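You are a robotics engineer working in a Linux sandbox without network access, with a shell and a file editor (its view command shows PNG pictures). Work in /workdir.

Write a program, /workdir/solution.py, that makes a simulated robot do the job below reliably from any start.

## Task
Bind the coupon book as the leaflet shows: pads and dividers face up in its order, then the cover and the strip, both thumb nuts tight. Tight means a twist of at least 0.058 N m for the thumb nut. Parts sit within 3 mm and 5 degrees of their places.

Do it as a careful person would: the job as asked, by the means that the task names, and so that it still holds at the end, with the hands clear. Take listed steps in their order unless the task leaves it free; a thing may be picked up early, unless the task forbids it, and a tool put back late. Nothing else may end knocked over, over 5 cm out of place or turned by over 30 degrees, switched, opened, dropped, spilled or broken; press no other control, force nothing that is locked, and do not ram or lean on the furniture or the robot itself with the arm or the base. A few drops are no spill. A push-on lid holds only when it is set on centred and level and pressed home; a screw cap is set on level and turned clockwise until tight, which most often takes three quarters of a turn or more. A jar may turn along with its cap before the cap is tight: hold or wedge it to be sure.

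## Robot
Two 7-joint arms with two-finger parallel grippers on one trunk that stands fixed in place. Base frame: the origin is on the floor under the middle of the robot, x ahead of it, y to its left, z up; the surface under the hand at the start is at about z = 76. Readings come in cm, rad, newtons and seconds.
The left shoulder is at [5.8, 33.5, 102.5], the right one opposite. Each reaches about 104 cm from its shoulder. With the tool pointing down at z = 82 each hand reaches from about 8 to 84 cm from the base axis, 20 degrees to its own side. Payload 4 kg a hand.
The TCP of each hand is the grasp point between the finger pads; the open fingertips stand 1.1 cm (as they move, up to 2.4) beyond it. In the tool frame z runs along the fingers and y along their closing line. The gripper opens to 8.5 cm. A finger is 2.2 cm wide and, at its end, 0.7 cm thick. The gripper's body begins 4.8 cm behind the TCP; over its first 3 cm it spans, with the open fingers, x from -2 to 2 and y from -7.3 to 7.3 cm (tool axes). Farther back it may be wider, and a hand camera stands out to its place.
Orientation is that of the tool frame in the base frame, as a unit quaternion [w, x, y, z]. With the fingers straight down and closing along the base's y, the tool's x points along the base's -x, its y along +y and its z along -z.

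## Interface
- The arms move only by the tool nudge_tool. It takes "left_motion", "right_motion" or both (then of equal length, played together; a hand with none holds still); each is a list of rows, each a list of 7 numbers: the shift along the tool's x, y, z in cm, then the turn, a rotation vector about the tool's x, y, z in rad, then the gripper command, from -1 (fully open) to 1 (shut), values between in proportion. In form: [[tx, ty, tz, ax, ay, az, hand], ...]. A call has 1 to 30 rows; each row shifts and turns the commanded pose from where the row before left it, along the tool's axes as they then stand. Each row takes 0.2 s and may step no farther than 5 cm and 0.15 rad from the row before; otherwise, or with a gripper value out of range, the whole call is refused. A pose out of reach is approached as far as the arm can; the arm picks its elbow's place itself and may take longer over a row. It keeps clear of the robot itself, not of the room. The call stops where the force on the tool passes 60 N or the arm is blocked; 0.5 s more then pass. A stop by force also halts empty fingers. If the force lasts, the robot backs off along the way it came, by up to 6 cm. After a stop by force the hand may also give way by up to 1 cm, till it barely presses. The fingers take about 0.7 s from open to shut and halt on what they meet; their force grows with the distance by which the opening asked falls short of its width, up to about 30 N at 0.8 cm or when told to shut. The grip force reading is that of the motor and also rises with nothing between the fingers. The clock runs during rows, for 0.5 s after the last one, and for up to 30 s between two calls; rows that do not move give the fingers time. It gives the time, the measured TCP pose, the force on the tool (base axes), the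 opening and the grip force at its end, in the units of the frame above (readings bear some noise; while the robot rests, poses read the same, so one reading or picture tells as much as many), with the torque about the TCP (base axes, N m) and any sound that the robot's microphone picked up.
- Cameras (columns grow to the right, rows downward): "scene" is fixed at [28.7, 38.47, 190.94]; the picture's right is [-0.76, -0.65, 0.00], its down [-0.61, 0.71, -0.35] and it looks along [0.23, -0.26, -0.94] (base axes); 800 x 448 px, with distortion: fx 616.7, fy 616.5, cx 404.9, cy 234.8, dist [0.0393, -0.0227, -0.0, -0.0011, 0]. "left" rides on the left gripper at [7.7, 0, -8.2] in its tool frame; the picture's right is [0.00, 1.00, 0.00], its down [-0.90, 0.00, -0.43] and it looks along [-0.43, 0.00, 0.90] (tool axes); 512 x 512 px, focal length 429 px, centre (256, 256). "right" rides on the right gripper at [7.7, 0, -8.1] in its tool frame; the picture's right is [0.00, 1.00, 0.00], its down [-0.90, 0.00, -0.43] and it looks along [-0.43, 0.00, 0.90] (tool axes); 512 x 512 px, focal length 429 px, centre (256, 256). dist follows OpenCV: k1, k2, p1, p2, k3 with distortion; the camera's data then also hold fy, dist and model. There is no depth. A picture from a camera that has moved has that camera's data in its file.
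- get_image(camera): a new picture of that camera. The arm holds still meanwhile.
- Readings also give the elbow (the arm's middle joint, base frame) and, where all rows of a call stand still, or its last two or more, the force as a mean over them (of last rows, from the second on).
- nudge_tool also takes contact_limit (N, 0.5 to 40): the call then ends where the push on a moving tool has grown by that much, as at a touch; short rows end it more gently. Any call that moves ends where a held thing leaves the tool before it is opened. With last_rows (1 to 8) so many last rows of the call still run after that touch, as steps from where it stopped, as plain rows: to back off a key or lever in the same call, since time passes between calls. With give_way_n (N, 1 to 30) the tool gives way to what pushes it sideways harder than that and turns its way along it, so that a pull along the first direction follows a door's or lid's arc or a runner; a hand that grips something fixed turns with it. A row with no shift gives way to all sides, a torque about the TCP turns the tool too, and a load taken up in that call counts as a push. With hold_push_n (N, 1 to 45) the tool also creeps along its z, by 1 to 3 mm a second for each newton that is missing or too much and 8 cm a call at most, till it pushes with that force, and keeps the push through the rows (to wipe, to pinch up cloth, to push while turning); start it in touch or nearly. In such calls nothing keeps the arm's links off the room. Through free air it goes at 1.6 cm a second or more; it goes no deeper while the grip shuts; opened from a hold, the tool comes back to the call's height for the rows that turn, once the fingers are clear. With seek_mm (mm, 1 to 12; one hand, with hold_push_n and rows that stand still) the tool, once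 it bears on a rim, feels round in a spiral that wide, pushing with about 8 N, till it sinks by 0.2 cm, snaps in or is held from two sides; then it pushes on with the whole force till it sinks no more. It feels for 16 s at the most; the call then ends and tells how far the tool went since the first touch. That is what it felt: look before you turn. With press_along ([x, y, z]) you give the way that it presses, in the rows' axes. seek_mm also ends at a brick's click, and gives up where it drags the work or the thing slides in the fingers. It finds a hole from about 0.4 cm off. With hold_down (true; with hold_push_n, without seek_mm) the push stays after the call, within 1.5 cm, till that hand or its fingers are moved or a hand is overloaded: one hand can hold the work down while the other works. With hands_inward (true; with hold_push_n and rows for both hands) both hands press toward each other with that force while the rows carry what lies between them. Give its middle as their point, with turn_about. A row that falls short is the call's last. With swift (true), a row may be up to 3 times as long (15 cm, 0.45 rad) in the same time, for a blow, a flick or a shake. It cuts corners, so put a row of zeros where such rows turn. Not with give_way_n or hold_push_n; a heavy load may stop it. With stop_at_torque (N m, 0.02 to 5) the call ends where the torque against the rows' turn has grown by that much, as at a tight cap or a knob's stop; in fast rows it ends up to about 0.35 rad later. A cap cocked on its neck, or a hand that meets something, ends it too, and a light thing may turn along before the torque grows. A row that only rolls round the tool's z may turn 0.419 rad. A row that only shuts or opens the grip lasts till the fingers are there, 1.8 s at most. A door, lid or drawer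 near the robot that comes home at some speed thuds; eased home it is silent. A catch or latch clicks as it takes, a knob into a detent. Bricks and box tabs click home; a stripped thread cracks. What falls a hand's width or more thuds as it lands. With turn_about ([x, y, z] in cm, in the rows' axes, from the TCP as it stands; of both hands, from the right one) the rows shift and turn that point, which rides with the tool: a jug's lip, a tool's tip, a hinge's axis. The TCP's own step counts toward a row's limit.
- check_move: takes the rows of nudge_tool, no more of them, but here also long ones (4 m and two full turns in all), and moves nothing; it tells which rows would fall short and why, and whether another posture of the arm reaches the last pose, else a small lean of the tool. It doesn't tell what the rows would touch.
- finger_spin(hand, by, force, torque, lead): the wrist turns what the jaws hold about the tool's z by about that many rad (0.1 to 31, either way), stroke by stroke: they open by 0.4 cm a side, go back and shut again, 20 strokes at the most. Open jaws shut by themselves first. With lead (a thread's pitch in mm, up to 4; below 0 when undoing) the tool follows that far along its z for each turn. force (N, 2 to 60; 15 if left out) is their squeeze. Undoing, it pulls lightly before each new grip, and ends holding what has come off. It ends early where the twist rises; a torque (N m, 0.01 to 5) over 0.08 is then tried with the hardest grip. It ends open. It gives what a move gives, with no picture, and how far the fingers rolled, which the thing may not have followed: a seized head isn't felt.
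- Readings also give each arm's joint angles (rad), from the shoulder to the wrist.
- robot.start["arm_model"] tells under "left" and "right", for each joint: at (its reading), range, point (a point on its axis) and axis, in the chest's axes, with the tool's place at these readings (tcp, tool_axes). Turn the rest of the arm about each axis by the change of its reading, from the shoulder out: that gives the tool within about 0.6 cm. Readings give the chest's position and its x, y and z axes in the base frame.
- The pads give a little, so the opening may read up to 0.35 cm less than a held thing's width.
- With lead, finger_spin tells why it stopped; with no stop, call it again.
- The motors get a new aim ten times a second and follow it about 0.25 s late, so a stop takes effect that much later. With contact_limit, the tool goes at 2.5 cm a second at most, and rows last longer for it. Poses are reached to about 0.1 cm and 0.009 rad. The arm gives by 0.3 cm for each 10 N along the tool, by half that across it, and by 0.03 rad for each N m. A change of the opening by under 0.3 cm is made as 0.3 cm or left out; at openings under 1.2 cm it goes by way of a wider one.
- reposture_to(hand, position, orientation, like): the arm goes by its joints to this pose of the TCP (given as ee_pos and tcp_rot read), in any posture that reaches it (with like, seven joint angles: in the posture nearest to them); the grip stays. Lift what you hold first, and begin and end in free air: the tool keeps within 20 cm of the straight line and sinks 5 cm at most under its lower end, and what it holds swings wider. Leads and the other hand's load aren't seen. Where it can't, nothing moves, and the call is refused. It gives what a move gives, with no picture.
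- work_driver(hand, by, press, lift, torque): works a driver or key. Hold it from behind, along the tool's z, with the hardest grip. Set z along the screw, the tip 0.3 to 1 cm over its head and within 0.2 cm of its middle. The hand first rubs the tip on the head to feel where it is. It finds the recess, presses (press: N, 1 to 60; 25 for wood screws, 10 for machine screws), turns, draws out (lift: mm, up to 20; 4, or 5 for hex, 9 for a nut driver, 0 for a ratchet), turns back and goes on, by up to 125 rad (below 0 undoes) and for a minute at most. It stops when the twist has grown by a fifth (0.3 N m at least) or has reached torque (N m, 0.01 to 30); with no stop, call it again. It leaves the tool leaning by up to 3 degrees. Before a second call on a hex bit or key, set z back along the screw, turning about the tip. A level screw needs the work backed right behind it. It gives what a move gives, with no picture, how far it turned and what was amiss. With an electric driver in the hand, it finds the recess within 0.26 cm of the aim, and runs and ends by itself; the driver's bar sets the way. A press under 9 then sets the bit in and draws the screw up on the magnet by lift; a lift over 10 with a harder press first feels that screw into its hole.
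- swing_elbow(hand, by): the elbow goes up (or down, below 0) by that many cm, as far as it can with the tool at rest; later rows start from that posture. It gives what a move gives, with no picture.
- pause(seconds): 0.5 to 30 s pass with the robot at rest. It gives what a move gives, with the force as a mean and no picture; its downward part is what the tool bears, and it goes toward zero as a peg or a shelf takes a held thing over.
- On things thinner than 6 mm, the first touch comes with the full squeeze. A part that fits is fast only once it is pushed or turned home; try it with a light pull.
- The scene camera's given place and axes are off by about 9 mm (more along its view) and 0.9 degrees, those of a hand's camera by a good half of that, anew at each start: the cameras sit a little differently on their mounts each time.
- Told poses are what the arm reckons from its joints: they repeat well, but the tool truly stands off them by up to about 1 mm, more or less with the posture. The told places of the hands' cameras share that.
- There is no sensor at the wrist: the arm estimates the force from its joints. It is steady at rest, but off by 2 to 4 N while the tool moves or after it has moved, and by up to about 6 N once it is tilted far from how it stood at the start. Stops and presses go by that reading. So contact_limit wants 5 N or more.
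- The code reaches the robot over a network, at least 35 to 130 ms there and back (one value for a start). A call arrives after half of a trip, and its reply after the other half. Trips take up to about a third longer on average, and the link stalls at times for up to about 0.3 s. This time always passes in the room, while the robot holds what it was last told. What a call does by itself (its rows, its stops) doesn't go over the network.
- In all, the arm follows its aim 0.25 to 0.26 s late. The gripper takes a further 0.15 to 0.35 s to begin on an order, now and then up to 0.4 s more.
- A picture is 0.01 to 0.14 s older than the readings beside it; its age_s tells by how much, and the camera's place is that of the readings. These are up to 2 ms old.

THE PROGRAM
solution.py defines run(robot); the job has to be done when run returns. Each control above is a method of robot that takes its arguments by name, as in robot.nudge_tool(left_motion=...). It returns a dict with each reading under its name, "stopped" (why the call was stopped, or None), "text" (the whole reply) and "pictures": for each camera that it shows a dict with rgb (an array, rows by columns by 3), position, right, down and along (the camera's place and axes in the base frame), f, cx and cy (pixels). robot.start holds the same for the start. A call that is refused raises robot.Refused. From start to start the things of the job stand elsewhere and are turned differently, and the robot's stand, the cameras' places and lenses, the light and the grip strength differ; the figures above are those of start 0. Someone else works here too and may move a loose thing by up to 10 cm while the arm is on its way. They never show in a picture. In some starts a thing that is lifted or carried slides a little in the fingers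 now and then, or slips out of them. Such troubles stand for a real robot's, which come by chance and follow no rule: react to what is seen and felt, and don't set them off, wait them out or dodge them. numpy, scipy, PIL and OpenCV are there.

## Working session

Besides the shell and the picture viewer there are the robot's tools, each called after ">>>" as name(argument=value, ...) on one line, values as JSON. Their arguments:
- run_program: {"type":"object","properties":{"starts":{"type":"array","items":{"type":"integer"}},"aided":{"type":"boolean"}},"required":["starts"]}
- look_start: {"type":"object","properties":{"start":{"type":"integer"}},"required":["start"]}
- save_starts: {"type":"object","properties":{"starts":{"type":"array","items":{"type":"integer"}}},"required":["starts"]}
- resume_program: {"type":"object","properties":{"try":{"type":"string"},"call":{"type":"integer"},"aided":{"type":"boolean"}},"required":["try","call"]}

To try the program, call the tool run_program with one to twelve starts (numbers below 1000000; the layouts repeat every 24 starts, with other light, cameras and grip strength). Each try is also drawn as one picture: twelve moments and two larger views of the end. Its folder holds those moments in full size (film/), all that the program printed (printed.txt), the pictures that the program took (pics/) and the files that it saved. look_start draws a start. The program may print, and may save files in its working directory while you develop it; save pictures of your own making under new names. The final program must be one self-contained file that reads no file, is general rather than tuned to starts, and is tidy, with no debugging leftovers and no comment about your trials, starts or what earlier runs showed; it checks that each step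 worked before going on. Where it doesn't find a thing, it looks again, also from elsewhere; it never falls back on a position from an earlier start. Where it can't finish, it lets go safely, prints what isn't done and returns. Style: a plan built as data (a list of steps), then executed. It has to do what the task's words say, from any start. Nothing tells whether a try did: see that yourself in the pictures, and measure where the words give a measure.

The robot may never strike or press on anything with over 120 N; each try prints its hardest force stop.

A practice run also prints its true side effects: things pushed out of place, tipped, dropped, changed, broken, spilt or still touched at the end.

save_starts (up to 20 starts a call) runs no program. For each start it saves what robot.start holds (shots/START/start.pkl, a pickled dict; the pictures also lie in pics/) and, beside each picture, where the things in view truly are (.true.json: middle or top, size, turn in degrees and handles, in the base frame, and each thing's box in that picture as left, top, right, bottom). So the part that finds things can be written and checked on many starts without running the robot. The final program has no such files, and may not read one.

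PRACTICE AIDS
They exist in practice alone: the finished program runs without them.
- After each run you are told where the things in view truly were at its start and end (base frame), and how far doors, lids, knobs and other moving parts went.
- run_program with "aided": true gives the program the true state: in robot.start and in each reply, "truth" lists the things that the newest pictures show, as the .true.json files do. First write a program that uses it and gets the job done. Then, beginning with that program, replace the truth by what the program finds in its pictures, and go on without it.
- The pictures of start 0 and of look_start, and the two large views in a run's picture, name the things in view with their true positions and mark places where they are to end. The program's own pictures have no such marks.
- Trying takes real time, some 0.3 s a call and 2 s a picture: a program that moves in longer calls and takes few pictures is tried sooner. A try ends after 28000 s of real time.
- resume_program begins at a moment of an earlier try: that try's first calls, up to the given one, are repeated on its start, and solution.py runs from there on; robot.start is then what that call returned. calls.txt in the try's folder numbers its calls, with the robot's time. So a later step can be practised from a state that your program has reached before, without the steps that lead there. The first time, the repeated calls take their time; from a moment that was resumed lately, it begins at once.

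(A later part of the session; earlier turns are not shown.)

```bash
cd /workdir && cat src/g_bind.py
```

```text
# ---------------------------------------------------------------- binding

class Lost(Trouble):
    """The thing has left the fingers."""


class Awkward(Trouble):
    """The thing lies so that no hand can take it."""


class Binder:
    """The steps of the job."""

    TRIAL_OFFSETS = ((0, 0), (0, 0), (0, 0.1), (0, -0.1), (0.1, 0), (-0.1, 0), (0, 0))
    IN_HAND = (1.5, 0.1, 0.5, 0.06, 0.2, 0.02)
    NUT_IN_HAND = (0.5, 0.02, 0.05, 1e-3, 0.03, 1e-4)
    DRAG_PUSH, BOOK_PUSH = 6, 18

    def __init__(self, robot):
        self.rig, self.desk = Rig(robot), Desk()
        self.pilot = Pilot(self.rig, self.desk)
        self.scout = Scout(self.rig, self.desk, self.pilot)
        self.planner = Planner(self.rig, self.desk)
        self.held = None

    def survey(self):
        if self.desk.board is None:
            self.scout.find_board()
        self.scout.survey()

    def calibrate(self):
        for arm in self.rig.arms:
            if not arm.calibrated:
                self.scout.calibrate(arm)

    # Taking and carrying

    def approach(self, grasps, what):
        """Brings the open hand before the first of the grasps that it can get to."""
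        for grasp in islice(grasps, 4):
            if self.pilot.go(grasp.arm, grasp.source @ grasp.hold @ shift(z=-APPROACH), grasp.opening):
                return grasp
        raise Awkward(f"neither hand can get at the {what}")

    def seize(self, grasp, points, what):
        """Goes in, shuts the fingers and makes sure that they hold the thing."""
        arm, goal = grasp.arm, grasp.source @ grasp.hold
        arm.resume_here()
        if not (arm.line(goal @ shift(z=-2.5)) and arm.line(goal, 0.4, contact_limit=8)):
            if gap(arm.tool, goal)[0] > 0.25:
                raise Trouble(f"the fingers met something over the {what}")
        arm.grip(grasp.width - SQUEEZE)
        if not arm.holds(grasp.width):
            arm.grip(grasp.opening)
            raise Trouble(f"the fingers missed the {what}")
        hold = invert(grasp.source) @ arm.tool
        grasp.hold = shift(0, grasp.hold[1, 3] - hold[1, 3]) @ hold
        arm.load, self.held = apply(invert(grasp.hold), points), grasp

    def confirm(self, grasp, what):
        if not grasp.arm.holds(grasp.width) or "held thing left" in str(self.rig.reading["stopped"]):
            raise Lost(f"the {what} has left the fingers")

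    def lift(self, grasp, height, what):
        grasp.arm.rise(height)
        self.confirm(grasp, what)

    def carry(self, grasp, place, what):
        try:
            arrived = self.pilot.go(grasp.arm, place @ grasp.hold)
        finally:
            self.confirm(grasp, what)
        if not arrived:
            raise Trouble(f"the {what} can't be brought to the book")

    def slide(self, grasp, place, what, stride=1.0, **options):
        """Takes the held thing straight to a place; tells whether nothing stopped it."""
        arrived = grasp.arm.line(place @ grasp.hold, stride, **options)
        self.confirm(grasp, what)
        return arrived

    def let_go(self, grasp):
        grasp.arm.grip(grasp.opening)
        grasp.arm.load, self.held = np.zeros((0, 3)), None

    def back_off(self, arm, distance=APPROACH):
        arm.resume_here()
        arm.follow([arm.within_reach(tool) for tool in between(arm.aim, arm.aim @ shift(z=-distance), None, 2.0, 6)])

    def find_in_hand(self, grasp, shape, leeway, view, what):
        """Finds how the thing sits in the fingers now; returns its pose."""
        expected = view.tool @ invert(grasp.hold)
        pivot = grasp.hold[0, 3] + fingertip(grasp.width) * grasp.hold[0, 2]

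        def merit(found):
            return found.support - 0.1 * (gap(found.pose, expected)[0] > 0.3)

        best = fit(shape, expected, [view], leeway, NARROW[1:])
        for slip, pitch in sorted(product((0, 0.5, -0.5, 1.1, -1.1), (0, 8, -8, 18, -18)), key=lambda pair: np.abs(pair) @ (10, 1)):
            if merit(best) > 0.87:
                break
            start = expected @ shift(pivot) @ turn("y", pitch) @ shift(slip - pivot)
            best = max(best, fit(shape, start, [view], leeway, NARROW), key=merit)
        if not best.good(0.55, 0.3):
            raise Trouble(f"the {what} can't be made out in the fingers")
        grasp.hold = invert(best.pose) @ view.tool
        grasp.arm.load = apply(invert(view.tool) @ best.pose @ invert(expected) @ view.tool, grasp.arm.load)
        return best.pose

    def check_book(self, view):
        if not self.scout.follow_book([view]):
            self.desk.astray.add(BACK)
            raise Trouble("the book is not where it was")

    def put_back(self):
        """Sets down what a hand holds where it was taken from."""
        grasp = self.held
        try:
            if grasp.arm.holds(grasp.width):
                self.lift(grasp, max(BOARD_TOP + HOVER - (grasp.arm.tool @ invert(grasp.hold))[2, 3], 0), "load")
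                self.carry(grasp, shift(z=3) @ grasp.source, "load")
                self.slide(grasp, shift(z=0.05) @ grasp.source, "load", 0.4, contact_limit=8)
        finally:
            self.let_go(grasp)

    def clear_hands(self):
        """Lets go safely and lifts both hands off the work."""
        try:
            if self.held:
                self.put_back()
        except Trouble as trouble:
            print(trouble)
        for arm in sorted(self.rig.arms, key=lambda arm: arm.tool[2, 2]):
            if arm.tool[2, 3] < BOARD_TOP + 11:
                if 0.5 < arm.read("width") and arm.read("grip_force") > 6:
                    arm.grip(min(arm.read("width") + NUT_PLAY, FULL_OPENING))
                arm.rise(2.0)
                self.back_off(arm, 6)

    def withdraw(self):
        self.clear_hands()
        for arm in self.rig.arms:
            try:
                self.pilot.rest(arm)
            except Trouble as trouble:
                print(trouble)

    # Pads, dividers, cover and strip

    def find(self, *parts):
        for part in parts:
            if part in self.desk.astray or part not in self.desk.places:
                self.scout.search(part)

    def lay(self, part):
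        desk = self.desk
        self.find(BACK, part)
        if desk.is_threaded(part) and not desk.is_seated(part):
            self.shove(part, self.planner.pushes(part))
        if not desk.is_seated(part):
            try:
                grasp = self.pick(part)
            except Awkward:
                self.shove(part, self.planner.drags(part))
                grasp = self.pick(part)
            try:
                self.thread(part, grasp)
            except Lost:
                desk.places[part] = grasp.arm.tool @ invert(grasp.hold)
                raise
            finally:
                desk.places.setdefault(part, grasp.source)
            self.inspect(part, grasp.arm)
        desk.stacked.append(part)
        del desk.places[part]

    def pick(self, part):
        desk = self.desk
        desk.astray.add(part)
        for _ in range(3):
            grasp, last = self.approach(self.planner.card_grasps(part), part.name), desk.places[part]
            views = [self.pilot.look(grasp.arm)]
            found = self.scout.spot(part, last, views, 2.5, SETTLED)
            if found is None or discord(part, found.pose, views) > 0.35:
                raise Trouble(f"the {part.name} is not where it was")
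            placed = desk.places[part] = holes_to_the_back(part, found.pose, views)
            if gap(placed, last)[0] < 0.4 and gap(placed, last)[1] < 3:
                grasp.source = placed @ invert(last) @ grasp.source
                self.seize(grasp, part_points(part), part.name)
                del desk.places[part]
                return grasp
        raise Trouble(f"the {part.name} won't stay put")

    def shove(self, part, ways):
        """Slides a part by a fingertip, in the first of the ways that a hand can, and finds it again."""
        self.desk.astray.add(part)
        for arm, tool, way in islice(ways, 3):
            if self.pilot.go(arm, shift(z=APPROACH) @ tool, 0):
                arm.line(shift(z=2) @ tool)
                arm.line(tool, 0.4, contact_limit=6)
                arm.press([arm.aim] * 4, self.DRAG_PUSH)
                arm.press(between(arm.aim, shift(*way) @ arm.aim, None, 0.3, 6), self.DRAG_PUSH)
                self.desk.places[part] = shift(*way) @ self.desk.places[part]
                arm.rise(APPROACH)
                return self.find(part)
        raise Trouble(f"the {part.name} can neither be taken nor slid")

    def sight(self, part, grasp):
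        """A view past the held part, which is masked in it; also returns where the part is."""
        view = self.pilot.look(grasp.arm)
        placed = self.find_in_hand(grasp, part_shape(part), self.IN_HAND, view, part.name)
        view.hide(apply(placed, part_points(part)), 4)
        return view, placed

    def thread(self, part, grasp):
        """Brings the held part's holes over the posts, lowers it along them and lets go."""
        desk, arm, what = self.desk, grasp.arm, part.name
        on_posts = distances(apply(grasp.source, part_points(part)), desk.book_boxes()).min() < 0.5
        self.lift(grasp, BOARD_TOP + HOVER - grasp.source[2, 3] if on_posts else 2.0, what)
        for aside in self.TRIAL_OFFSETS:
            self.carry(grasp, hover_place(desk.book, grasp.hold, HOVER), what)
            self.check_book(self.sight(part, grasp)[0])
            above = desk.book @ shift(*aside, POST_HEIGHT) @ shift(0, BACK.hole_y - part.hole_y)
            release = desk.seat(part) @ shift(*aside, overhang(grasp.hold, part.width) + 0.1)
            entered = shift(z=max(-0.8, release[2, 3] - above[2, 3])) @ above
            arm.resume_here()
            self.slide(grasp, shift(z=1.4) @ above, what, 1.5)
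            self.slide(grasp, shift(z=0.3) @ above, what, 0.4)
            if self.slide(grasp, entered, what, 0.1, contact_limit=6):
                error = invert(entered) @ self.sight(part, grasp)[1]
                if slope(error) < 2.5 and abs(error[2, 3]) < 0.25:
                    self.slide(grasp, release, what, 0.4, contact_limit=8)
                    self.let_go(grasp)
                    desk.places[part] = desk.seat(part)
                    return
            self.lift(grasp, HOVER - POST_HEIGHT + 0.8, what)
        raise Trouble(f"the {what} won't go on the posts")

    def inspect(self, part, arm):
        """Makes sure that the part lies flat on top of the stack."""
        desk = self.desk
        self.back_off(arm)
        view, seat = self.pilot.look(arm), desk.seat(part)
        found = fit(lambda eye: outline(part, eye), seat, [view], (0.3, 0.3, 0.3, 0.03, 0.03, 0.03), NARROW)
        below = ([BACK] + desk.stacked)[-1]
        desk.places[part] = found.pose
        if not (found.good(0.6) and desk.is_seated(part) and (part is STRIP or discord(part, seat, [view]) < discord(below, seat, [view]))):
            raise Trouble(f"the {part.name} doesn't show on top of the stack")
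        desk.astray.discard(part)
        desk.stacked.append(part)
        self.scout.follow_book([view])
        desk.stacked.pop()

    # Thumb nuts

    def set_nut(self, side):
        desk = self.desk
        self.find(BACK)
        if desk.lost_nut is not None and gap(desk.lost_nut, desk.post(side, NUT_ENTRY))[0] < 2.5:
            post = desk.post(side, NUT_ENTRY)[:3, 3]
            arm = self.scout.watcher(post)
            if self.nut_sits(side, self.pilot.look_at(arm, post, 20, bearing(post - arm.shoulder))):
                return
        grasp = self.pick_nut(side)
        try:
            self.cap(side, grasp)
        finally:
            desk.lost_nut = grasp.arm.tool @ invert(grasp.hold)
        self.back_off(grasp.arm, 5)
        if not self.nut_sits(side, self.pilot.look(grasp.arm)):
            raise Trouble("the thumb nut doesn't show on its post")

    def nut_sits(self, side, view):
        self.check_book(view)
        if self.scout.nut_on_post(side, view) is not None:
            self.desk.nuts_on[side], self.desk.lost_nut = NUT_ENTRY, None
        return side in self.desk.nuts_on

    def pick_nut(self, side):
        desk = self.desk
        for _ in range(3):
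            if not desk.nuts:
                self.scout.search_nut()
            last = min(desk.nuts, key=lambda nut: gap(nut, desk.post(side, 0))[0])
            try:
                grasp = self.approach(self.planner.nut_grasps(last, side), "thumb nut")
            finally:
                desk.forget_nut(last)
            found = fit(nut_shape, last, [self.pilot.look(grasp.arm)], UPRIGHT, NARROW)
            if not found.good(0.6):
                self.scout.search_nut()
            elif gap(found.pose, last)[0] > 0.35:
                desk.nuts.append(found.pose)
            else:
                grasp.source = found.pose @ invert(last) @ grasp.source
                self.seize(grasp, grid((-NUT_RADIUS, NUT_RADIUS), (-NUT_RADIUS, NUT_RADIUS), (0,)), "thumb nut")
                return grasp
        raise Trouble("the thumb nut won't stay put")

    def cap(self, side, grasp):
        """Sets the held nut over the tip of its post and lets go."""
        desk, arm, what = self.desk, grasp.arm, "thumb nut"
        self.lift(grasp, max(BOARD_TOP + HOVER - grasp.source[2, 3], 1), what)
        for aside in self.TRIAL_OFFSETS:
            self.carry(grasp, desk.post(side, HOVER) @ shift(0, -2.5) @ turn("z", grasp.spin), what)
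            view = self.pilot.look(arm)
            placed = self.find_in_hand(grasp, nut_shape, self.NUT_IN_HAND, view, what)
            view.hide(apply(placed, grid((-NUT_RADIUS, NUT_RADIUS), (-NUT_RADIUS, NUT_RADIUS), (0, NUT_HEIGHT))), 2)
            self.check_book(view)
            tip = desk.post(side, POST_HEIGHT) @ shift(*aside) @ turn("z", grasp.spin)
            arm.resume_here()
            self.slide(grasp, shift(z=1.2) @ tip, what, 1.5)
            self.slide(grasp, shift(z=0.3) @ tip, what, 0.4)
            self.slide(grasp, shift(z=NUT_ENTRY - POST_HEIGHT - 0.25) @ tip, what, 0.1, contact_limit=6)
            if (arm.tool @ invert(grasp.hold))[2, 3] < BOARD_TOP + (NUT_ENTRY + POST_HEIGHT) / 2:
                self.let_go(grasp)
                return
            self.lift(grasp, HOVER - POST_HEIGHT, what)
        raise Trouble("the thumb nut won't go on its post")

    def tighten(self, side):
        """Turns a nut home stroke by stroke while the other hand holds the book down."""
        desk = self.desk
        self.find(BACK)
        arm, press, (first, last) = self.bring_hands(side)
        idle = np.mean(self.twists(arm, (first - last) / 2, 36))
        self.hold_book(self.rig.other(arm), desk.book @ press)
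        self.check_book(self.pilot.look(arm))
        wrench = self.planner.wrench_pose(arm, side, last)
        arm.line(shift(z=2.5) @ wrench)
        arm.line(wrench, 0.5, contact_limit=8)
        if gap(arm.tool, wrench)[0] > 0.3:
            raise Trouble("the fingers can't get round the thumb nut")
        while desk.nuts_on[side] > stack_height(desk.stacked):
            self.stroke(arm, side, first - last, first - last)
        for _ in range(5):
            self.stroke(arm, side, first - last, 0)
            if np.mean(self.twists(arm, first - last, 12)) - idle > TIGHT_TWIST:
                self.clear_hands()
                self.pilot.rest(arm)
                return
        raise Trouble("the thumb nut doesn't get tight")

    def bring_hands(self, side):
        """Brings one hand over a nut and the other over the cover's far end.

        Returns the first, the pose in the book's frame at which the second is to press, and the stroke's ends.
        """
        for arm, press in islice(self.planner.pressing_poses(side), 4):
            ends, on_book = self.planner.stroke_ends(arm, side), invert(self.desk.book) @ press
            above = arm.within_reach(shift(z=6) @ self.planner.wrench_pose(arm, side, np.mean(ends)))
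            if (self.pilot.go(self.rig.other(arm), shift(z=4) @ press, 0) and self.pilot.go(arm, above, NUT_OPENING, alone=False)
                    and all(arm.can_follow(arm.rolled(np.mean(ends) - end, 24)) for end in ends)):
                self.check_book(self.pilot.look(arm))
                return arm, on_book, ends
        raise Trouble("the hands can't get at the book together")

    def hold_book(self, arm, tool):
        arm.line(shift(z=1) @ tool)
        arm.line(tool, 0.5, contact_limit=8)
        arm.press([arm.aim] * 10, self.BOOK_PUSH, hold_down=True)
        if not -0.9 < arm.tool[2, 3] - tool[2, 3] < 0.1:
            raise Trouble("the fingers don't bear on the cover")

    def stroke(self, arm, side, back, forth):
        """Opens the fingers, turns them back round the nut, shuts them and turns the nut, by so many degrees."""
        width = 2 * NUT_RADIUS
        idling = [arm.aim] + arm.rolled(-back, 23.9)
        working = [idling[-1]] + arm.rolled(forth, 23.9, idling[-1])
        arm.follow(idling + working, [NUT_OPENING] * len(idling) + [width - SQUEEZE] * len(working))
        if self.rig.reading["stopped"] or not arm.holds(width):
            raise Trouble("the fingers lost the thumb nut")
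        self.desk.nuts_on[side] -= NUT_PITCH * forth / 360

    def twists(self, arm, degrees, count):
        """Readings of the torque against a clockwise turn in so many steps; each is rough, so their mean counts."""
        readings = []
        for _ in range(count):
            arm.follow(arm.rolled(degrees / count, 23.9))
            readings.append(arm.read("moment")[2])
        return readings
```

```bash
cd /workdir && cat src/a_base.py src/b_rig.py
```

```text
"""Binds the coupon book: threads pads, dividers, cover and strip on the posts and tightens both thumb nuts.

Lengths are in cm, poses are 4x4 matrices in the base frame. A flat part's origin is the middle of its
underside; x runs along it, y toward its holes and z out of its face. The board's x runs to the reader's
right and its y toward the leaflet.
"""
from dataclasses import dataclass, replace
from functools import lru_cache
from itertools import islice, product

import cv2
import numpy as np
from scipy.optimize import linear_sum_assignment
from scipy.spatial.transform import Rotation


# ---------------------------------------------------------------- the job

@dataclass(frozen=True)
class Part:
    name: str
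    length: float
    width: float
    thick: float
    colour: tuple
    hole_y: float = 1.8
    tab: float = 0.0
    spine: tuple = None
    daisy: tuple = None


def pad(shade, colour):
    return Part(shade + " pad", 12.0, 5.4, 0.6, colour, daisy=CREAM)


def divider(shade, colour):
    return Part(shade + " divider", 12.0, 5.4, 0.15, colour, tab=1.2)


# Colours are red, green and blue against the grey board, scaled so that the greatest is 1.
PURPLE, CREAM, BRASS = (0.83, 0.64, 1.0), (1.0, 0.93, 0.86), (1.0, 0.74, 0.28)
BACK = Part("back cover", 12.4, 5.6, 0.3, PURPLE)
COVER = Part("front cover", 12.4, 5.6, 0.25, (1.0, 0.88, 0.83), spine=PURPLE)
PANEL, PANEL_Y = Part("floral panel", 11.8, 3.8, COVER.thick, COVER.colour), -0.7
STRIP = Part("binding strip", 10.8, 1.5, 0.3, BRASS, hole_y=0.0)
LAYERS = [
    pad("blue", (0.41, 0.71, 1.0)), divider("teal", (0.46, 1.0, 0.91)),
    pad("green", (0.63, 1.0, 0.46)), divider("brown", (1.0, 0.77, 0.52)),
    pad("yellow", (1.0, 0.9, 0.35)), divider("red", (1.0, 0.35, 0.34)),
    pad("orange", (1.0, 0.56, 0.19)), divider("white", (1.0, 0.97, 0.93)),
    pad("pink", (1.0, 0.6, 0.67)), COVER, STRIP,
]
PARTS = [BACK] + LAYERS
CARDS = PARTS[:-1]

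HOLE_X, HOLE_RADIUS = 4.0, 0.3
POST_RADIUS, POST_HEIGHT = 0.225, 5.4
NUT_RADIUS, NUT_HEIGHT, NUT_SHOULDER, NUT_TOP_RADIUS = 0.8, 1.2, 0.9, 0.6
NUT_ENTRY, NUT_PITCH, TIGHT_TWIST = POST_HEIGHT - 0.4, 0.08, 0.058
BOARD_LENGTH, BOARD_WIDTH, BOARD_TOP = 86.0, 26.0, 76.6
RAIL_HEIGHT, RAIL_WIDTH, RAIL_GAUGE = 0.8, 0.7, 5.2

HANDS = ("left", "right")
SIDES = {-1: "left", 1: "right"}
FULL_OPENING = 8.52
UPPER_ARM, FOREARM, WRIST_LENGTH = 42.1, 31.4, 30.95
ARM_SPAN = (26.0, 72.8)


class Trouble(Exception):
    """A step did not work out."""


# ---------------------------------------------------------------- geometry

UP = np.array([0.0, 0.0, 1.0])
FLIP = np.diag([1.0, -1.0, -1.0, 1.0])


def pose(rotation, position):
    matrix = np.eye(4)
    matrix[:3, :3], matrix[:3, 3] = rotation, position
    return matrix


def shift(x=0.0, y=0.0, z=0.0):
    return pose(np.eye(3), (x, y, z))


def turn(axis, degrees):
    i, j = {"x": (1, 2), "y": (2, 0), "z": (0, 1)}[axis]
    matrix, angle = np.eye(4), np.radians(degrees)
    matrix[i, i] = matrix[j, j] = np.cos(angle)
    matrix[j, i], matrix[i, j] = np.sin(angle), -np.sin(angle)
    return matrix


def twist(six):
    """The pose made of a shift and a rotation vector."""
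    return pose(cv2.Rodrigues(np.array(six[3:6], float))[0], six[:3])


def invert(matrix):
    return pose(matrix[:3, :3].T, -matrix[:3, :3].T @ matrix[:3, 3])


def apply(matrix, points):
    return np.asarray(points, float) @ matrix[:3, :3].T + matrix[:3, 3]


def rotation_vector(matrix):
    return Rotation.from_matrix(matrix[:3, :3]).as_rotvec()


def gap(a, b):
    """Distance and angle in degrees between two poses."""
    between = invert(a) @ b
    return np.linalg.norm(between[:3, 3]), np.degrees(np.linalg.norm(rotation_vector(between)))


def bearing(vector):
    return np.degrees(np.arctan2(vector[1], vector[0]))


def heading(matrix):
    return bearing(matrix[:, 0])


def slope(matrix):
    """Degrees between a pose's z and the vertical."""
    return np.degrees(np.arccos(np.clip(matrix[2, 2], -1, 1)))


def level(matrix):
    return shift(*matrix[:3, 3]) @ turn("z", heading(matrix))


def wrap(degrees):
    return (degrees + 180) % 360 - 180


def unit(vector):
    return vector / np.linalg.norm(vector, axis=-1, keepdims=True)


def grid(*axes):
    return np.array(list(product(*axes)), float)


def part_points(part):
    """Points that span a flat part, in its own frame."""
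    along = np.linspace(-part.length / 2, part.length / 2 + part.tab, 13)
    return grid(along, np.linspace(-part.width / 2, part.width / 2, 6), (0, part.thick))


def fingertip(opening):
    """How far the fingertips stand beyond the TCP."""
    return np.sqrt(5.715 ** 2 - (opening / 2 - 0.49) ** 2) - 3.254


def finger_sections(opening):
    """Sections of a finger from its tip to its knuckle: z, half thickness in x, inner y and outer y."""
    tip, half = fingertip(opening), opening / 2
    return np.array([(tip, 1.1, half, half + 0.7), (tip - 2.0, 1.1, half, half + 0.75),
                     (tip - 3.75, 1.4, half, half + 1.7), (tip - 5.1, 1.9, half, half + 3.1),
                     (-7.5, 2.0, 0.0, 6.3 + opening / 12)])


@lru_cache
def hand_points(opening):
    """Points that span the fingers, the gripper's body, its camera and the wrist, in the tool frame."""
    sections, points = finger_sections(opening), []
    tip = sections[0, 0]
    for z in (tip, tip - 0.5, tip - 1.1, tip - 2, tip - 3, tip - 3.75, tip - 5.1, -5.5, -7.5):
        thick, inner, outer = (np.interp(-z, -sections[:, 0], sections[:, k]) for k in (1, 2, 3))
        points.append(grid((-thick, 0, thick), (-outer, -inner, inner, outer), (z,)))
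    around = np.radians(np.arange(0, 360, 30))
    for z, radius in ((-9, 3.9), (-13, 3.9), (-17, 4.6), (-24, 4.6), (-31, 4.8)):
        points.append(np.c_[radius * np.cos(around), radius * np.sin(around), np.full(12, z)])
    points.append(grid((5.6, 10.0), (-2.3, 0, 2.3), (-7.6, -11)))
    return np.vstack(points)


# ---------------------------------------------------------------- the arms

def split_lean(tool):
    """A tool's orientation as a lean away from straight down (a rotation vector) and a yaw in degrees."""
    axis = np.cross(-UP, tool[:3, 2])
    lean = axis / max(np.linalg.norm(axis), 1e-9) * np.arccos(np.clip(-tool[2, 2], -1, 1))
    return lean, heading(twist(np.r_[0, 0, 0, -lean]) @ tool)


def between(start, goal, yaw_change, stride, swing):
    """Poses from start to goal, at most stride cm and swing degrees apart."""
    (lean0, yaw0), (lean1, yaw1) = split_lean(start), split_lean(goal)
    if yaw_change is None:
        yaw_change = wrap(yaw1 - yaw0)
    angle = abs(yaw_change) + np.degrees(np.linalg.norm(lean1 - lean0))
    travel = goal[:3, 3] - start[:3, 3]
    count = int(max(1, np.ceil(np.linalg.norm(travel) / stride), np.ceil(angle / swing)))
    return [twist(np.r_[start[:3, 3] + t * travel, lean0 + t * (lean1 - lean0)])
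            @ turn("z", yaw0 + t * yaw_change) @ FLIP for t in np.arange(1, count + 1) / count]


class Arm:
    """One arm: its readings, the pose it was last told, and its moves."""

    def __init__(self, rig, name):
        self.rig, self.name = rig, name
        start = rig.robot.start
        chest = pose(np.transpose(start["chest axes"]), start["chest position"])
        self.shoulder = apply(chest, start["arm_model"][name]["point"][1])
        self.sense = np.sign(start["arm_model"][name]["axis"][0][2])
        self.aim, self.settled = self.tool, 1
        self.opening = self.read("width")
        self.mount = invert(self.tool) @ camera_pose(start["pictures"][name])
        self.mount_error = np.eye(4)
        self.calibrated = False
        self.load = np.zeros((0, 3))

    def read(self, what):
        return self.rig.reading[f"{self.name}_{what}"]

    @property
    def tool(self):
        return pose(Rotation.from_quat(np.roll(self.read("tcp_rot"), -1)).as_matrix(), self.read("ee_pos"))

    def wrist_offset(self, tool):
        return tool[:3, 3] - WRIST_LENGTH * tool[:3, 2] - self.shoulder

    def reach_to_spare(self, tool):
        distance = np.linalg.norm(self.wrist_offset(tool))
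        return min(distance - ARM_SPAN[0], ARM_SPAN[1] - distance)

    def winding(self, tool):
        """Degrees between the camera's side of the hand and the way from the shoulder to the wrist."""
        return wrap(split_lean(tool)[1] - bearing(self.wrist_offset(tool)))

    def forearm(self, tool):
        """The forearm's direction, with the elbow up."""
        offset = self.wrist_offset(tool)
        span = np.linalg.norm(offset)
        droop = np.arccos(np.clip((span ** 2 + FOREARM ** 2 - UPPER_ARM ** 2) / (2 * span * FOREARM), -1, 1))
        return twist(np.r_[0, 0, 0, droop * unit(np.cross(UP, offset))])[:3, :3] @ unit(offset)

    def wrist_bend(self, tool):
        return np.degrees(np.arccos(np.clip(self.forearm(tool) @ tool[:3, 2], -1, 1)))

    def skeleton(self, tool):
        """Points along the arm from the shoulder to the gripper's flange."""
        wrist = self.shoulder + self.wrist_offset(tool)
        joints = [self.shoulder, wrist - FOREARM * self.forearm(tool), wrist, apply(tool, (0, 0, -15))]
        return np.vstack([np.linspace(a, b, 9) for a, b in zip(joints, joints[1:])])

    def reaches(self, tool, spare=0.0, bend=35):
        return self.reach_to_spare(tool) >= spare and abs(self.winding(tool)) < 135 and bend < self.wrist_bend(tool) < 110

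    def within_reach(self, tool):
        """The pose, drawn toward the shoulder or pushed from it as far as the arm's span asks."""
        offset = self.wrist_offset(tool)
        span = np.clip(np.linalg.norm(offset), *ARM_SPAN)
        outward = np.sqrt(max(span ** 2 - offset[2] ** 2, 100))
        return shift(*unit(offset[:2]) * outward - offset[:2]) @ tool

    def yaw_change(self, goal):
        """The turn to the goal that keeps the wrist's last joint off its stops."""
        now = self.winding(self.aim)
        now += 360 * round((self.sense * np.degrees(self.read("joint angles")[6]) - now) / 360)
        change = wrap(split_lean(goal)[1] - split_lean(self.aim)[1])
        return change + 360 * round((self.winding(goal) - now - change) / 360)

    def rows(self, poses, openings):
        """The rows that lead through the poses, rounded as the robot takes them, and where they end."""
        at, rows = self.aim, []
        for goal, opening in zip(poses, np.broadcast_to(openings, len(poses))):
            step = invert(at) @ goal
            six = np.r_[np.round(step[:3, 3], 2), np.round(rotation_vector(step), 3)]
            rows.append([*six.tolist(), float(np.clip(1 - 2 * opening / FULL_OPENING, -1, 1))])
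            at = at @ twist(six)
        return rows, at

    def can_follow(self, poses):
        sparse = poses[::-1][::-(-len(poses) // 30)][::-1]
        try:
            reply = self.rig.robot.check_move(**{self.name + "_motion": self.rows(sparse, self.opening)[0]})
        except self.rig.robot.Refused:
            return False
        return not any("short" in key for key in reply)

    def follow(self, poses, opening=None, **options):
        """Moves through the poses, with one opening or one for each; tells whether the hand got to the last."""
        openings = np.broadcast_to(self.opening if opening is None else opening, len(poses))
        self.opening = float(openings[-1])
        for first in range(0, len(poses), 30):
            rows, self.aim = self.rows(poses[first:first + 30], openings[first:first + 30])
            self.rig.call("nudge_tool", **{self.name + "_motion": rows}, **options)
            distance, angle = gap(self.aim, self.tool)
            if self.rig.reading["stopped"] or distance > 0.6 or angle > 3:
                self.resume_here()
                return False
        self.settled += 1
        self.aim = self.aim @ twist(self.lag() / min(self.settled, 8))
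        return True

    def lag(self):
        error = invert(self.aim) @ self.tool
        return np.r_[error[:3, 3], rotation_vector(error)]

    def resume_here(self):
        self.aim, self.settled = self.tool, 1

    def line(self, goal, stride=2.0, opening=None, **options):
        return self.follow(between(self.aim, goal, None, stride, 6), opening, **options)

    def rise(self, height):
        """Goes straight up, however hard the hand was pressing."""
        top = self.tool[2, 3] + height
        for _ in range(3):
            self.resume_here()
            way = between(self.aim, shift(z=top - self.aim[2, 3]) @ self.aim, None, 1.0, 6)
            self.follow([self.within_reach(tool) for tool in way])
            if self.rig.reading["stopped"] or self.tool[2, 3] > top - 0.7:
                return

    def rolled(self, degrees, stride, start=None):
        """Poses that turn the tool about its own axis, clockwise for a thing that it points at."""
        count = int(np.ceil(abs(degrees) / stride))
        return [(self.aim if start is None else start) @ turn("z", degrees * k / count) for k in range(1, count + 1)]

    def press(self, poses, force, **options):
        """Moves through the poses while pushing straight down."""
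        self.follow(poses, hold_push_n=force, press_along=(-self.aim[2, :3]).round(3).tolist(), **options)
        self.resume_here()

    def grip(self, opening):
        self.opening = opening
        rows = self.rows([self.aim], opening)[0]
        self.rig.call("nudge_tool", **{self.name + "_motion": rows})

    def holds(self, width):
        return abs(self.read("width") - width + 0.1) < 0.35 and self.read("grip_force") > 6

    def reposture(self, goal):
        swivel, roll = self.sense * np.radians([bearing(self.wrist_offset(goal)), self.winding(goal)])
        like = [swivel, 0.5, 0, 1.4, 0, 1.2, roll]
        orientation = np.roll(Rotation.from_matrix(goal[:3, :3]).as_quat(), 1)
        done = self.rig.call("reposture_to", hand=self.name, position=goal[:3, 3].tolist(),
                             orientation=orientation.tolist(), like=[float(angle) for angle in like])
        self.resume_here()
        distance, angle = gap(self.tool, goal)
        return done and distance < 1 and angle < 4

    def resting_pose(self):
        outward = np.sign(self.shoulder[1])
        return shift(*self.shoulder + (20, 20 * outward, 7)) @ turn("z", 45 + 45 * outward) @ FLIP

    def is_resting(self):
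        return np.linalg.norm(self.read("ee_pos") - self.resting_pose()[:3, 3]) < 3

    def look(self):
        picture = self.rig.robot.get_image(camera=self.name)["pictures"][self.name]
        return View(picture, self)


class Rig:
    def __init__(self, robot):
        self.robot, self.reading = robot, robot.start
        self.arms = [Arm(self, name) for name in HANDS]

    def other(self, arm):
        return self.arms[arm is self.arms[0]]

    def call(self, control, **arguments):
        """Makes a call that moves; after a refusal the readings are taken afresh."""
        try:
            self.reading = getattr(self.robot, control)(**arguments)
            return True
        except self.robot.Refused:
            self.reading = self.robot.pause(seconds=0.5)
            return False
```

```bash
cd /workdir && cat src/f_plan.py src/y_run.py
```

```text
# ---------------------------------------------------------------- choosing grasps
# A hold is the tool's pose in the frame of the thing that it holds.

APPROACH = 8.0
CARD_PLAY, NUT_PLAY, SQUEEZE = 1.0, 1.5, 0.9
HOVER, NUT_GRIP_HEIGHT = POST_HEIGHT + 1.6, 0.3
NUT_OPENING, STROKE = 2 * NUT_RADIUS + NUT_PLAY, 167
GRAZE, DEAREST = 0.25, 16


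@dataclass
class Grasp:
    arm: Arm
    hold: np.ndarray
    width: float
    play: float
    source: np.ndarray
    spin: float = 0.0

    @property
    def opening(self):
        return self.width + self.play


def fingertips(width, outer=True):
    """The corners of both fingertips round a thing of this width, in the tool frame."""
    return grid((-1.1, 1.1), np.array([-1, 1]) * (width / 2 + 0.7 * outer), (fingertip(width),))


def overhang(hold, width):
    """How far the fingertips reach below the underside of what they hold."""
    return max(-apply(hold, np.vstack([fingertips(width), fingertips(width, False)]))[:, 2].min(), 0)


def aimed(orientation, width, placed, tips_at, through, floor=BOARD_TOP + 0.1):
    """The hold with the higher fingertip at tips_at, or as low as the floor allows, whose axis meets a point.

    Also returns the height of that fingertip in the thing's frame.
    """
    higher = apply(orientation, fingertips(width, False))[:, 2].reshape(2, 2).min(0).max()
    for _ in range(2):
        z = tips_at - higher
        axis = orientation[:3, 2]
        hold = shift(*(np.array(through) + axis * (z - through[2]) / axis[2])) @ orientation
        lowest = apply(placed @ hold, np.vstack([fingertips(width), fingertips(width, False)]))[:, 2].min()
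        tips_at += max(floor - lowest, 0) / placed[2, 2]
    return hold, z + higher


def card_options():
    """Ways to take a flat part across its width, with what speaks against each.

    The fingertips reach under the part, stay beside it, or graze what it lies on with their corners.
    """
    for side, offset, tilt, roll, skew, (depth, extra) in product(
            (180, 0), (0, 0.7, -0.7, 2.5, -2.5, 4.5, -4.5), (0, 12, -12, 24, -24, 35, -35, 45, -45),
            (0, 3, -3, 5, -5, 7, -7, 10, -10), (0, 10, -10), (("under", 0), ("beside", 2), ("grazing", 3))):
        toward_camera = offset * np.cos(np.radians(side)) > 1
        cost = (0.05 * abs(tilt) + 0.4 * abs(roll) + 0.3 * abs(offset) + 0.4 * abs(skew) + 1.5 * toward_camera
                + 0.3 * (side == 0) + extra)
        if cost < 11 and (depth != "grazing" or abs(tilt) > 20 and not skew):
            yield cost, (side, offset, tilt, roll, skew, depth)


def nut_options():
    for yaw, tilt, offset in product(range(0, 360, 10), (0, 15, -15, 30, -30), (0, 0.5, -0.5)):
        yield 0.08 * abs(tilt) + 4 * abs(offset), (yaw, tilt, offset)


def hover_place(book, hold, height):
    """Where a thing waits in front of the posts so that the camera sees both it and them."""
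    return book @ shift(-2.5 * np.sign(hold[0, 0]), -4.0, height)


def cheapest_first(options, rate):
    """Yields plans by cost; each option has a cost of its own, and rate lists its plans with what they add."""
    plans = []
    for cost, option in sorted(options, key=lambda pair: pair[0]):
        while plans and plans[0][0] <= cost:
            yield plans.pop(0)[1]
        plans = sorted(plans + [(cost + extra, plan) for extra, plan in rate(*option)], key=lambda pair: pair[0])
    yield from (plan for _, plan in plans)


class Planner:
    """Chooses how the hands take, put and hold things."""

    def __init__(self, rig, desk):
        self.rig, self.desk = rig, desk

    def strain(self, arm, tools):
        """What speaks against the arm at these poses; infinite if it can't get there."""
        spare = min(arm.reach_to_spare(tool) for tool in tools)
        if not arm.calibrated or spare < 0.3 or not all(arm.reaches(tool, bend=12) for tool in tools):
            return np.inf
        return (0.3 * max(2.5 - spare, 0) + 0.02 * max(max(abs(arm.winding(tool)) for tool in tools) - 90, 0)
                + 0.05 * max(25 - min(arm.wrist_bend(tool) for tool in tools), 0) + 0.7 * arm.is_resting())

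    def crowding(self, tool, width, play, boxes):
        """What speaks against the hand's coming in to this pose; infinite if it would touch something."""
        way_in = [tool @ shift(z=-back) for back in (0, 0.5, 1, 2, 3.5, 5.5, APPROACH)]
        spots = [apply(tool, hand_points(width))] + [apply(step, hand_points(width + play)) for step in way_in]
        room = distances(np.vstack(spots), boxes).min()
        posts = apply(invert(tool), [self.desk.post(side, POST_HEIGHT)[:3, 3] for side in SIDES])
        under_palm = (posts[:, 2] < -4.2) & (np.abs(posts[:, 0]) < 2.7) & (np.abs(posts[:, 1]) < 7.5)
        if room < 0.04 or under_palm.any() or np.vstack(spots)[:, 2].min() < BOARD_TOP + 0.04:
            return np.inf
        return 5 * max(0.6 - room, 0)

    def card_grasps(self, part):
        desk, placed = self.desk, self.desk.places[part]
        boxes = desk.obstacles(but=part)

        def rate(side, offset, tilt, roll, skew, depth):
            orientation = turn("x", roll) @ turn("z", side) @ FLIP @ turn("y", tilt)
            tips_at = {"under": -0.3 - abs(tilt) / 150 + abs(roll) / 40, "beside": 0.06, "grazing": 0.1 - GRAZE}[depth]
            give = GRAZE * (depth == "grazing")
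            hold, tips_at = aimed(orientation, part.width, placed, tips_at, (offset, 0, part.thick / 2), BOARD_TOP + 0.1 - give)
            source = placed @ shift(offset) @ turn("z", skew) @ shift(-offset)
            pick = source @ hold
            put = desk.seat(part) @ shift(z=overhang(hold, part.width) + 0.1) @ hold
            tools = [pick, pick @ shift(z=-APPROACH), put, desk.book @ shift(0, BACK.hole_y - part.hole_y, HOVER) @ hold,
                     hover_place(desk.book, hold, HOVER) @ hold]
            bite = part.thick - tips_at
            strains = {arm: self.strain(arm, tools) if bite > 0.2 else np.inf for arm in self.rig.arms}
            if min(strains.values()) == np.inf:
                return []
            cost = 40 * max(min(part.thick + 0.15, 0.45) - bite, 0)
            cost += self.crowding(shift(z=give) @ pick, part.width, CARD_PLAY, boxes)
            cost += self.crowding(put, part.width, CARD_PLAY, boxes) if cost < np.inf else 0
            return [(cost + strain, Grasp(arm, hold, part.width, CARD_PLAY, source))
                    for arm, strain in strains.items() if cost + strain < DEAREST]

        return cheapest_first(card_options(), rate)

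    def drags(self, part):
        """Ways to slide a part by a fingertip to where it lies flat and free: the arm, its pose on the part, the shift."""
        desk, placed = self.desk, self.desk.places[part]
        boxes, points = desk.obstacles(but=part), apply(placed, part_points(part))
        flat = shift(z=BOARD_TOP + 0.1 - placed[2, 3]) @ level(placed)
        berth = apply(flat, part_points(replace(part, length=part.length + 0.6, width=part.width + 4)))
        leaning = min(distances(points, boxes).min(), 0) - 0.1
        downhill = -np.sign(placed[2, 1])
        posts = np.array([desk.post(side, height)[:3, 3] for side in SIDES for height in np.arange(0, POST_HEIGHT, 0.05)])

        def rate(distance, direction):
            way = apply(turn("z", direction), (distance, 0, 0))
            on_board = np.abs(apply(invert(desk.board), berth + way)[:, :2]) < (BOARD_LENGTH / 2, BOARD_WIDTH / 2 + 1)
            if not on_board.all() or distances(berth + way, boxes).min() < 0.1:
                return []
            if any(distances(points + share * way, boxes).min() < leaning for share in np.linspace(0, 1, 12)):
                return []
            plans = []
            for arm, yaw in product(self.rig.arms, (0, 90, 180, 270)):
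                orientation = turn("x", -12 * downhill) @ turn("z", yaw) @ FLIP
                corners = apply(orientation, fingertips(0))
                heel = corners[np.argsort(corners[:, 2])[:2]].mean(0)
                tool = placed @ shift(*np.array([0, 1.5 * downhill, part.thick + 0.1]) - heel) @ orientation
                tools = [shift(*share * way) @ tool for share in (0, 0.3, 0.6, 1)] + [shift(z=APPROACH) @ tool]
                if clearance(tools, hand_points(0), boxes).min() > 0.05:
                    plans.append((self.strain(arm, tools), (arm, tool, way)))
            return sorted((plan for plan in plans if plan[0] < np.inf), key=lambda pair: pair[0])[:1]

        hooked = distances(posts, [part_box(part, placed)]).min() < 0
        options = [] if hooked else product(np.arange(1.5, 24, 1.5), range(0, 360, 15))
        return cheapest_first([(option[0], option) for option in options], rate)

    def pushes(self, part):
        """Ways, of the same form, to push a part that hangs on both posts down along them."""
        desk = self.desk
        spot = apply(desk.places[part], (0, part.hole_y, part.thick))
        way = (BOARD_TOP + stack_height(desk.stacked) + part.thick - spot[2]) * UP

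        def rate(arm, yaw):
            tool = shift(*spot + (fingertip(0) + 0.1) * UP) @ turn("z", heading(desk.book) + yaw) @ FLIP
            tools = [shift(z=APPROACH) @ tool, shift(*way) @ tool]
            strain = self.strain(arm, tools) if clearance(tools, hand_points(0), desk.backdrop()).min() > 0.05 else np.inf
            return [(strain, (arm, tool, way))] if strain < np.inf else []

        return cheapest_first([(0, option) for option in product(self.rig.arms, range(0, 360, 45))], rate)

    def nut_grasps(self, nut, side):
        desk, width = self.desk, 2 * NUT_RADIUS
        boxes = desk.obstacles(but=nut)

        def rate(yaw, tilt, offset):
            source = nut @ turn("z", yaw)
            hold, _ = aimed(FLIP @ turn("y", tilt), width, source, NUT_GRIP_HEIGHT - abs(tilt) / 200, (offset, 0, 0.6))
            pick, plans = source @ hold, []
            for arm in self.rig.arms:
                cost = self.strain(arm, [pick, pick @ shift(z=-APPROACH)])
                cost += self.crowding(pick, width, NUT_PLAY, boxes) if cost < np.inf else 0
                for spin in range(0, 360, 30) if cost < np.inf else ():
                    put = desk.post(side, NUT_ENTRY) @ turn("z", spin) @ hold
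                    tools = [put, shift(z=3) @ put, desk.post(side, HOVER) @ shift(0, -2.5) @ turn("z", spin) @ hold]
                    inward = 0.5 * (1 + side * np.cos(np.radians(spin)))
                    swing = abs(arm.winding(put) - arm.winding(pick)) / 100
                    total = cost + self.strain(arm, tools) + inward + swing
                    if total < np.inf and clearance(tools, hand_points(NUT_OPENING), desk.backdrop()).min() > 1.5:
                        plans.append((total, Grasp(arm, hold, width, NUT_PLAY, source, spin)))
            return sorted(plans, key=lambda pair: pair[0])[:1]

        return cheapest_first(nut_options(), rate)

    def wrench_pose(self, arm, side, winding):
        """The upright tool round the nut on a post, its fingertips just over the strip."""
        height = stack_height(self.desk.stacked) + 0.25 + fingertip(2 * NUT_RADIUS)
        position = self.desk.post(side, height)[:3, 3]
        return shift(*position) @ turn("z", bearing(position - arm.shoulder) + winding) @ FLIP

    def stroke_ends(self, arm, side):
        """The windings from and to which the hand can turn a nut without nearing what stands behind the board."""
        windings = np.arange(126, -127, -6)
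        tools = [self.wrench_pose(arm, side, winding) for winding in windings]
        free = clearance(tools, hand_points(NUT_OPENING), self.desk.backdrop()) > 1
        longest = max((windings[run[free[run]]] for run in np.split(np.arange(len(free)), np.flatnonzero(~free))), key=len)
        if len(longest) < 10:
            raise Trouble("the hand has no room to turn")
        half = min(STROKE, np.ptp(longest)) / 2
        middle = np.clip(0, longest[-1] + half, longest[0] - half)
        return middle + half, middle - half

    def pressing_poses(self, side):
        """For a nut: the arm that turns it, and poses in which the other one holds the book down, the roomiest first."""
        desk, top = self.desk, stack_height(self.desk.stacked[:-1])
        boxes, points = desk.obstacles(), hand_points(0)

        def rate(turner, y, azimuth, tilt, camera):
            holder, wrench = self.rig.other(turner), self.wrench_pose(turner, side, 0)
            orientation = turn("z", azimuth) @ turn("y", tilt) @ turn("z", camera) @ FLIP
            heel = apply(orientation, (0, 0, fingertip(0)) + np.array([0, 0.7, 0]) * -np.sign(orientation[2, 1]))
            tool = desk.book @ shift(*np.array([-side * 5.0, y, top + 0.4]) - heel) @ orientation
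            if not (turner.calibrated and turner.reaches(wrench, 0.1, 12) and holder.reaches(tool, 1) and holder.reaches(shift(z=5) @ tool, 1)):
                return []
            if clearance([tool], points, boxes)[0] < 0.05:
                return []
            local = apply(tool, points) - wrench[:3, 3]
            swept = np.interp(local[:, 2], (0, 2.7, 4.8, 7, 11.5, 13), (2.4, 4.7, 7.3, 10.5, 10.5, 4.8))
            hands_apart = (np.linalg.norm(local[:, :2], axis=1) - swept).min()
            arms_apart = np.linalg.norm(holder.skeleton(tool)[:, None] - turner.skeleton(wrench), axis=2).min() - 11
            cost = (20 / max(hands_apart, 0.1) + 20 / max(arms_apart, 0.1) + 0.5 * max(2 - turner.reach_to_spare(wrench), 0)
                    + 0.05 * max(50 - holder.wrist_bend(tool), 0) + 0.02 * max(abs(holder.winding(tool)) - 90, 0))
            return [(cost, (turner, tool))]

        options = product(self.rig.arms, (-1.6,), range(0, 360, 15), (45, 55, 63), (90, -90))
        return cheapest_first([(0, option) for option in options], rate)


# ---------------------------------------------------------------- the plan

@dataclass(frozen=True)
class Step:
    what: str
    action: str
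    arguments: tuple = ()
    attempts: int = 10


PLAN = [
    Step("finding the parts", "survey", attempts=3),
    Step("calibrating the other camera", "calibrate", attempts=3),
    *[Step(f"laying the {part.name} on the posts", "lay", (part,)) for part in LAYERS],
    *[Step(f"setting on the {name} thumb nut", "set_nut", (side,)) for side, name in SIDES.items()],
    *[Step(f"tightening the {name} thumb nut", "tighten", (side,), 4) for side, name in SIDES.items()],
]


def perform(binder, step):
    """Does a step, anew after each trouble; tells whether it was done."""
    for _ in range(step.attempts):
        try:
            getattr(binder, step.action)(*step.arguments)
            return True
        except Trouble as trouble:
            print(f"While {step.what}: {trouble}.")
            binder.clear_hands()
    return False


def run(robot):
    binder, left = Binder(robot), list(PLAN)
    try:
        while left and perform(binder, left[0]):
            left.pop(0)
    finally:
        binder.withdraw()
        print("Not done: " + "; ".join(step.what for step in left) + "." if left else "The coupon book is bound.")
```

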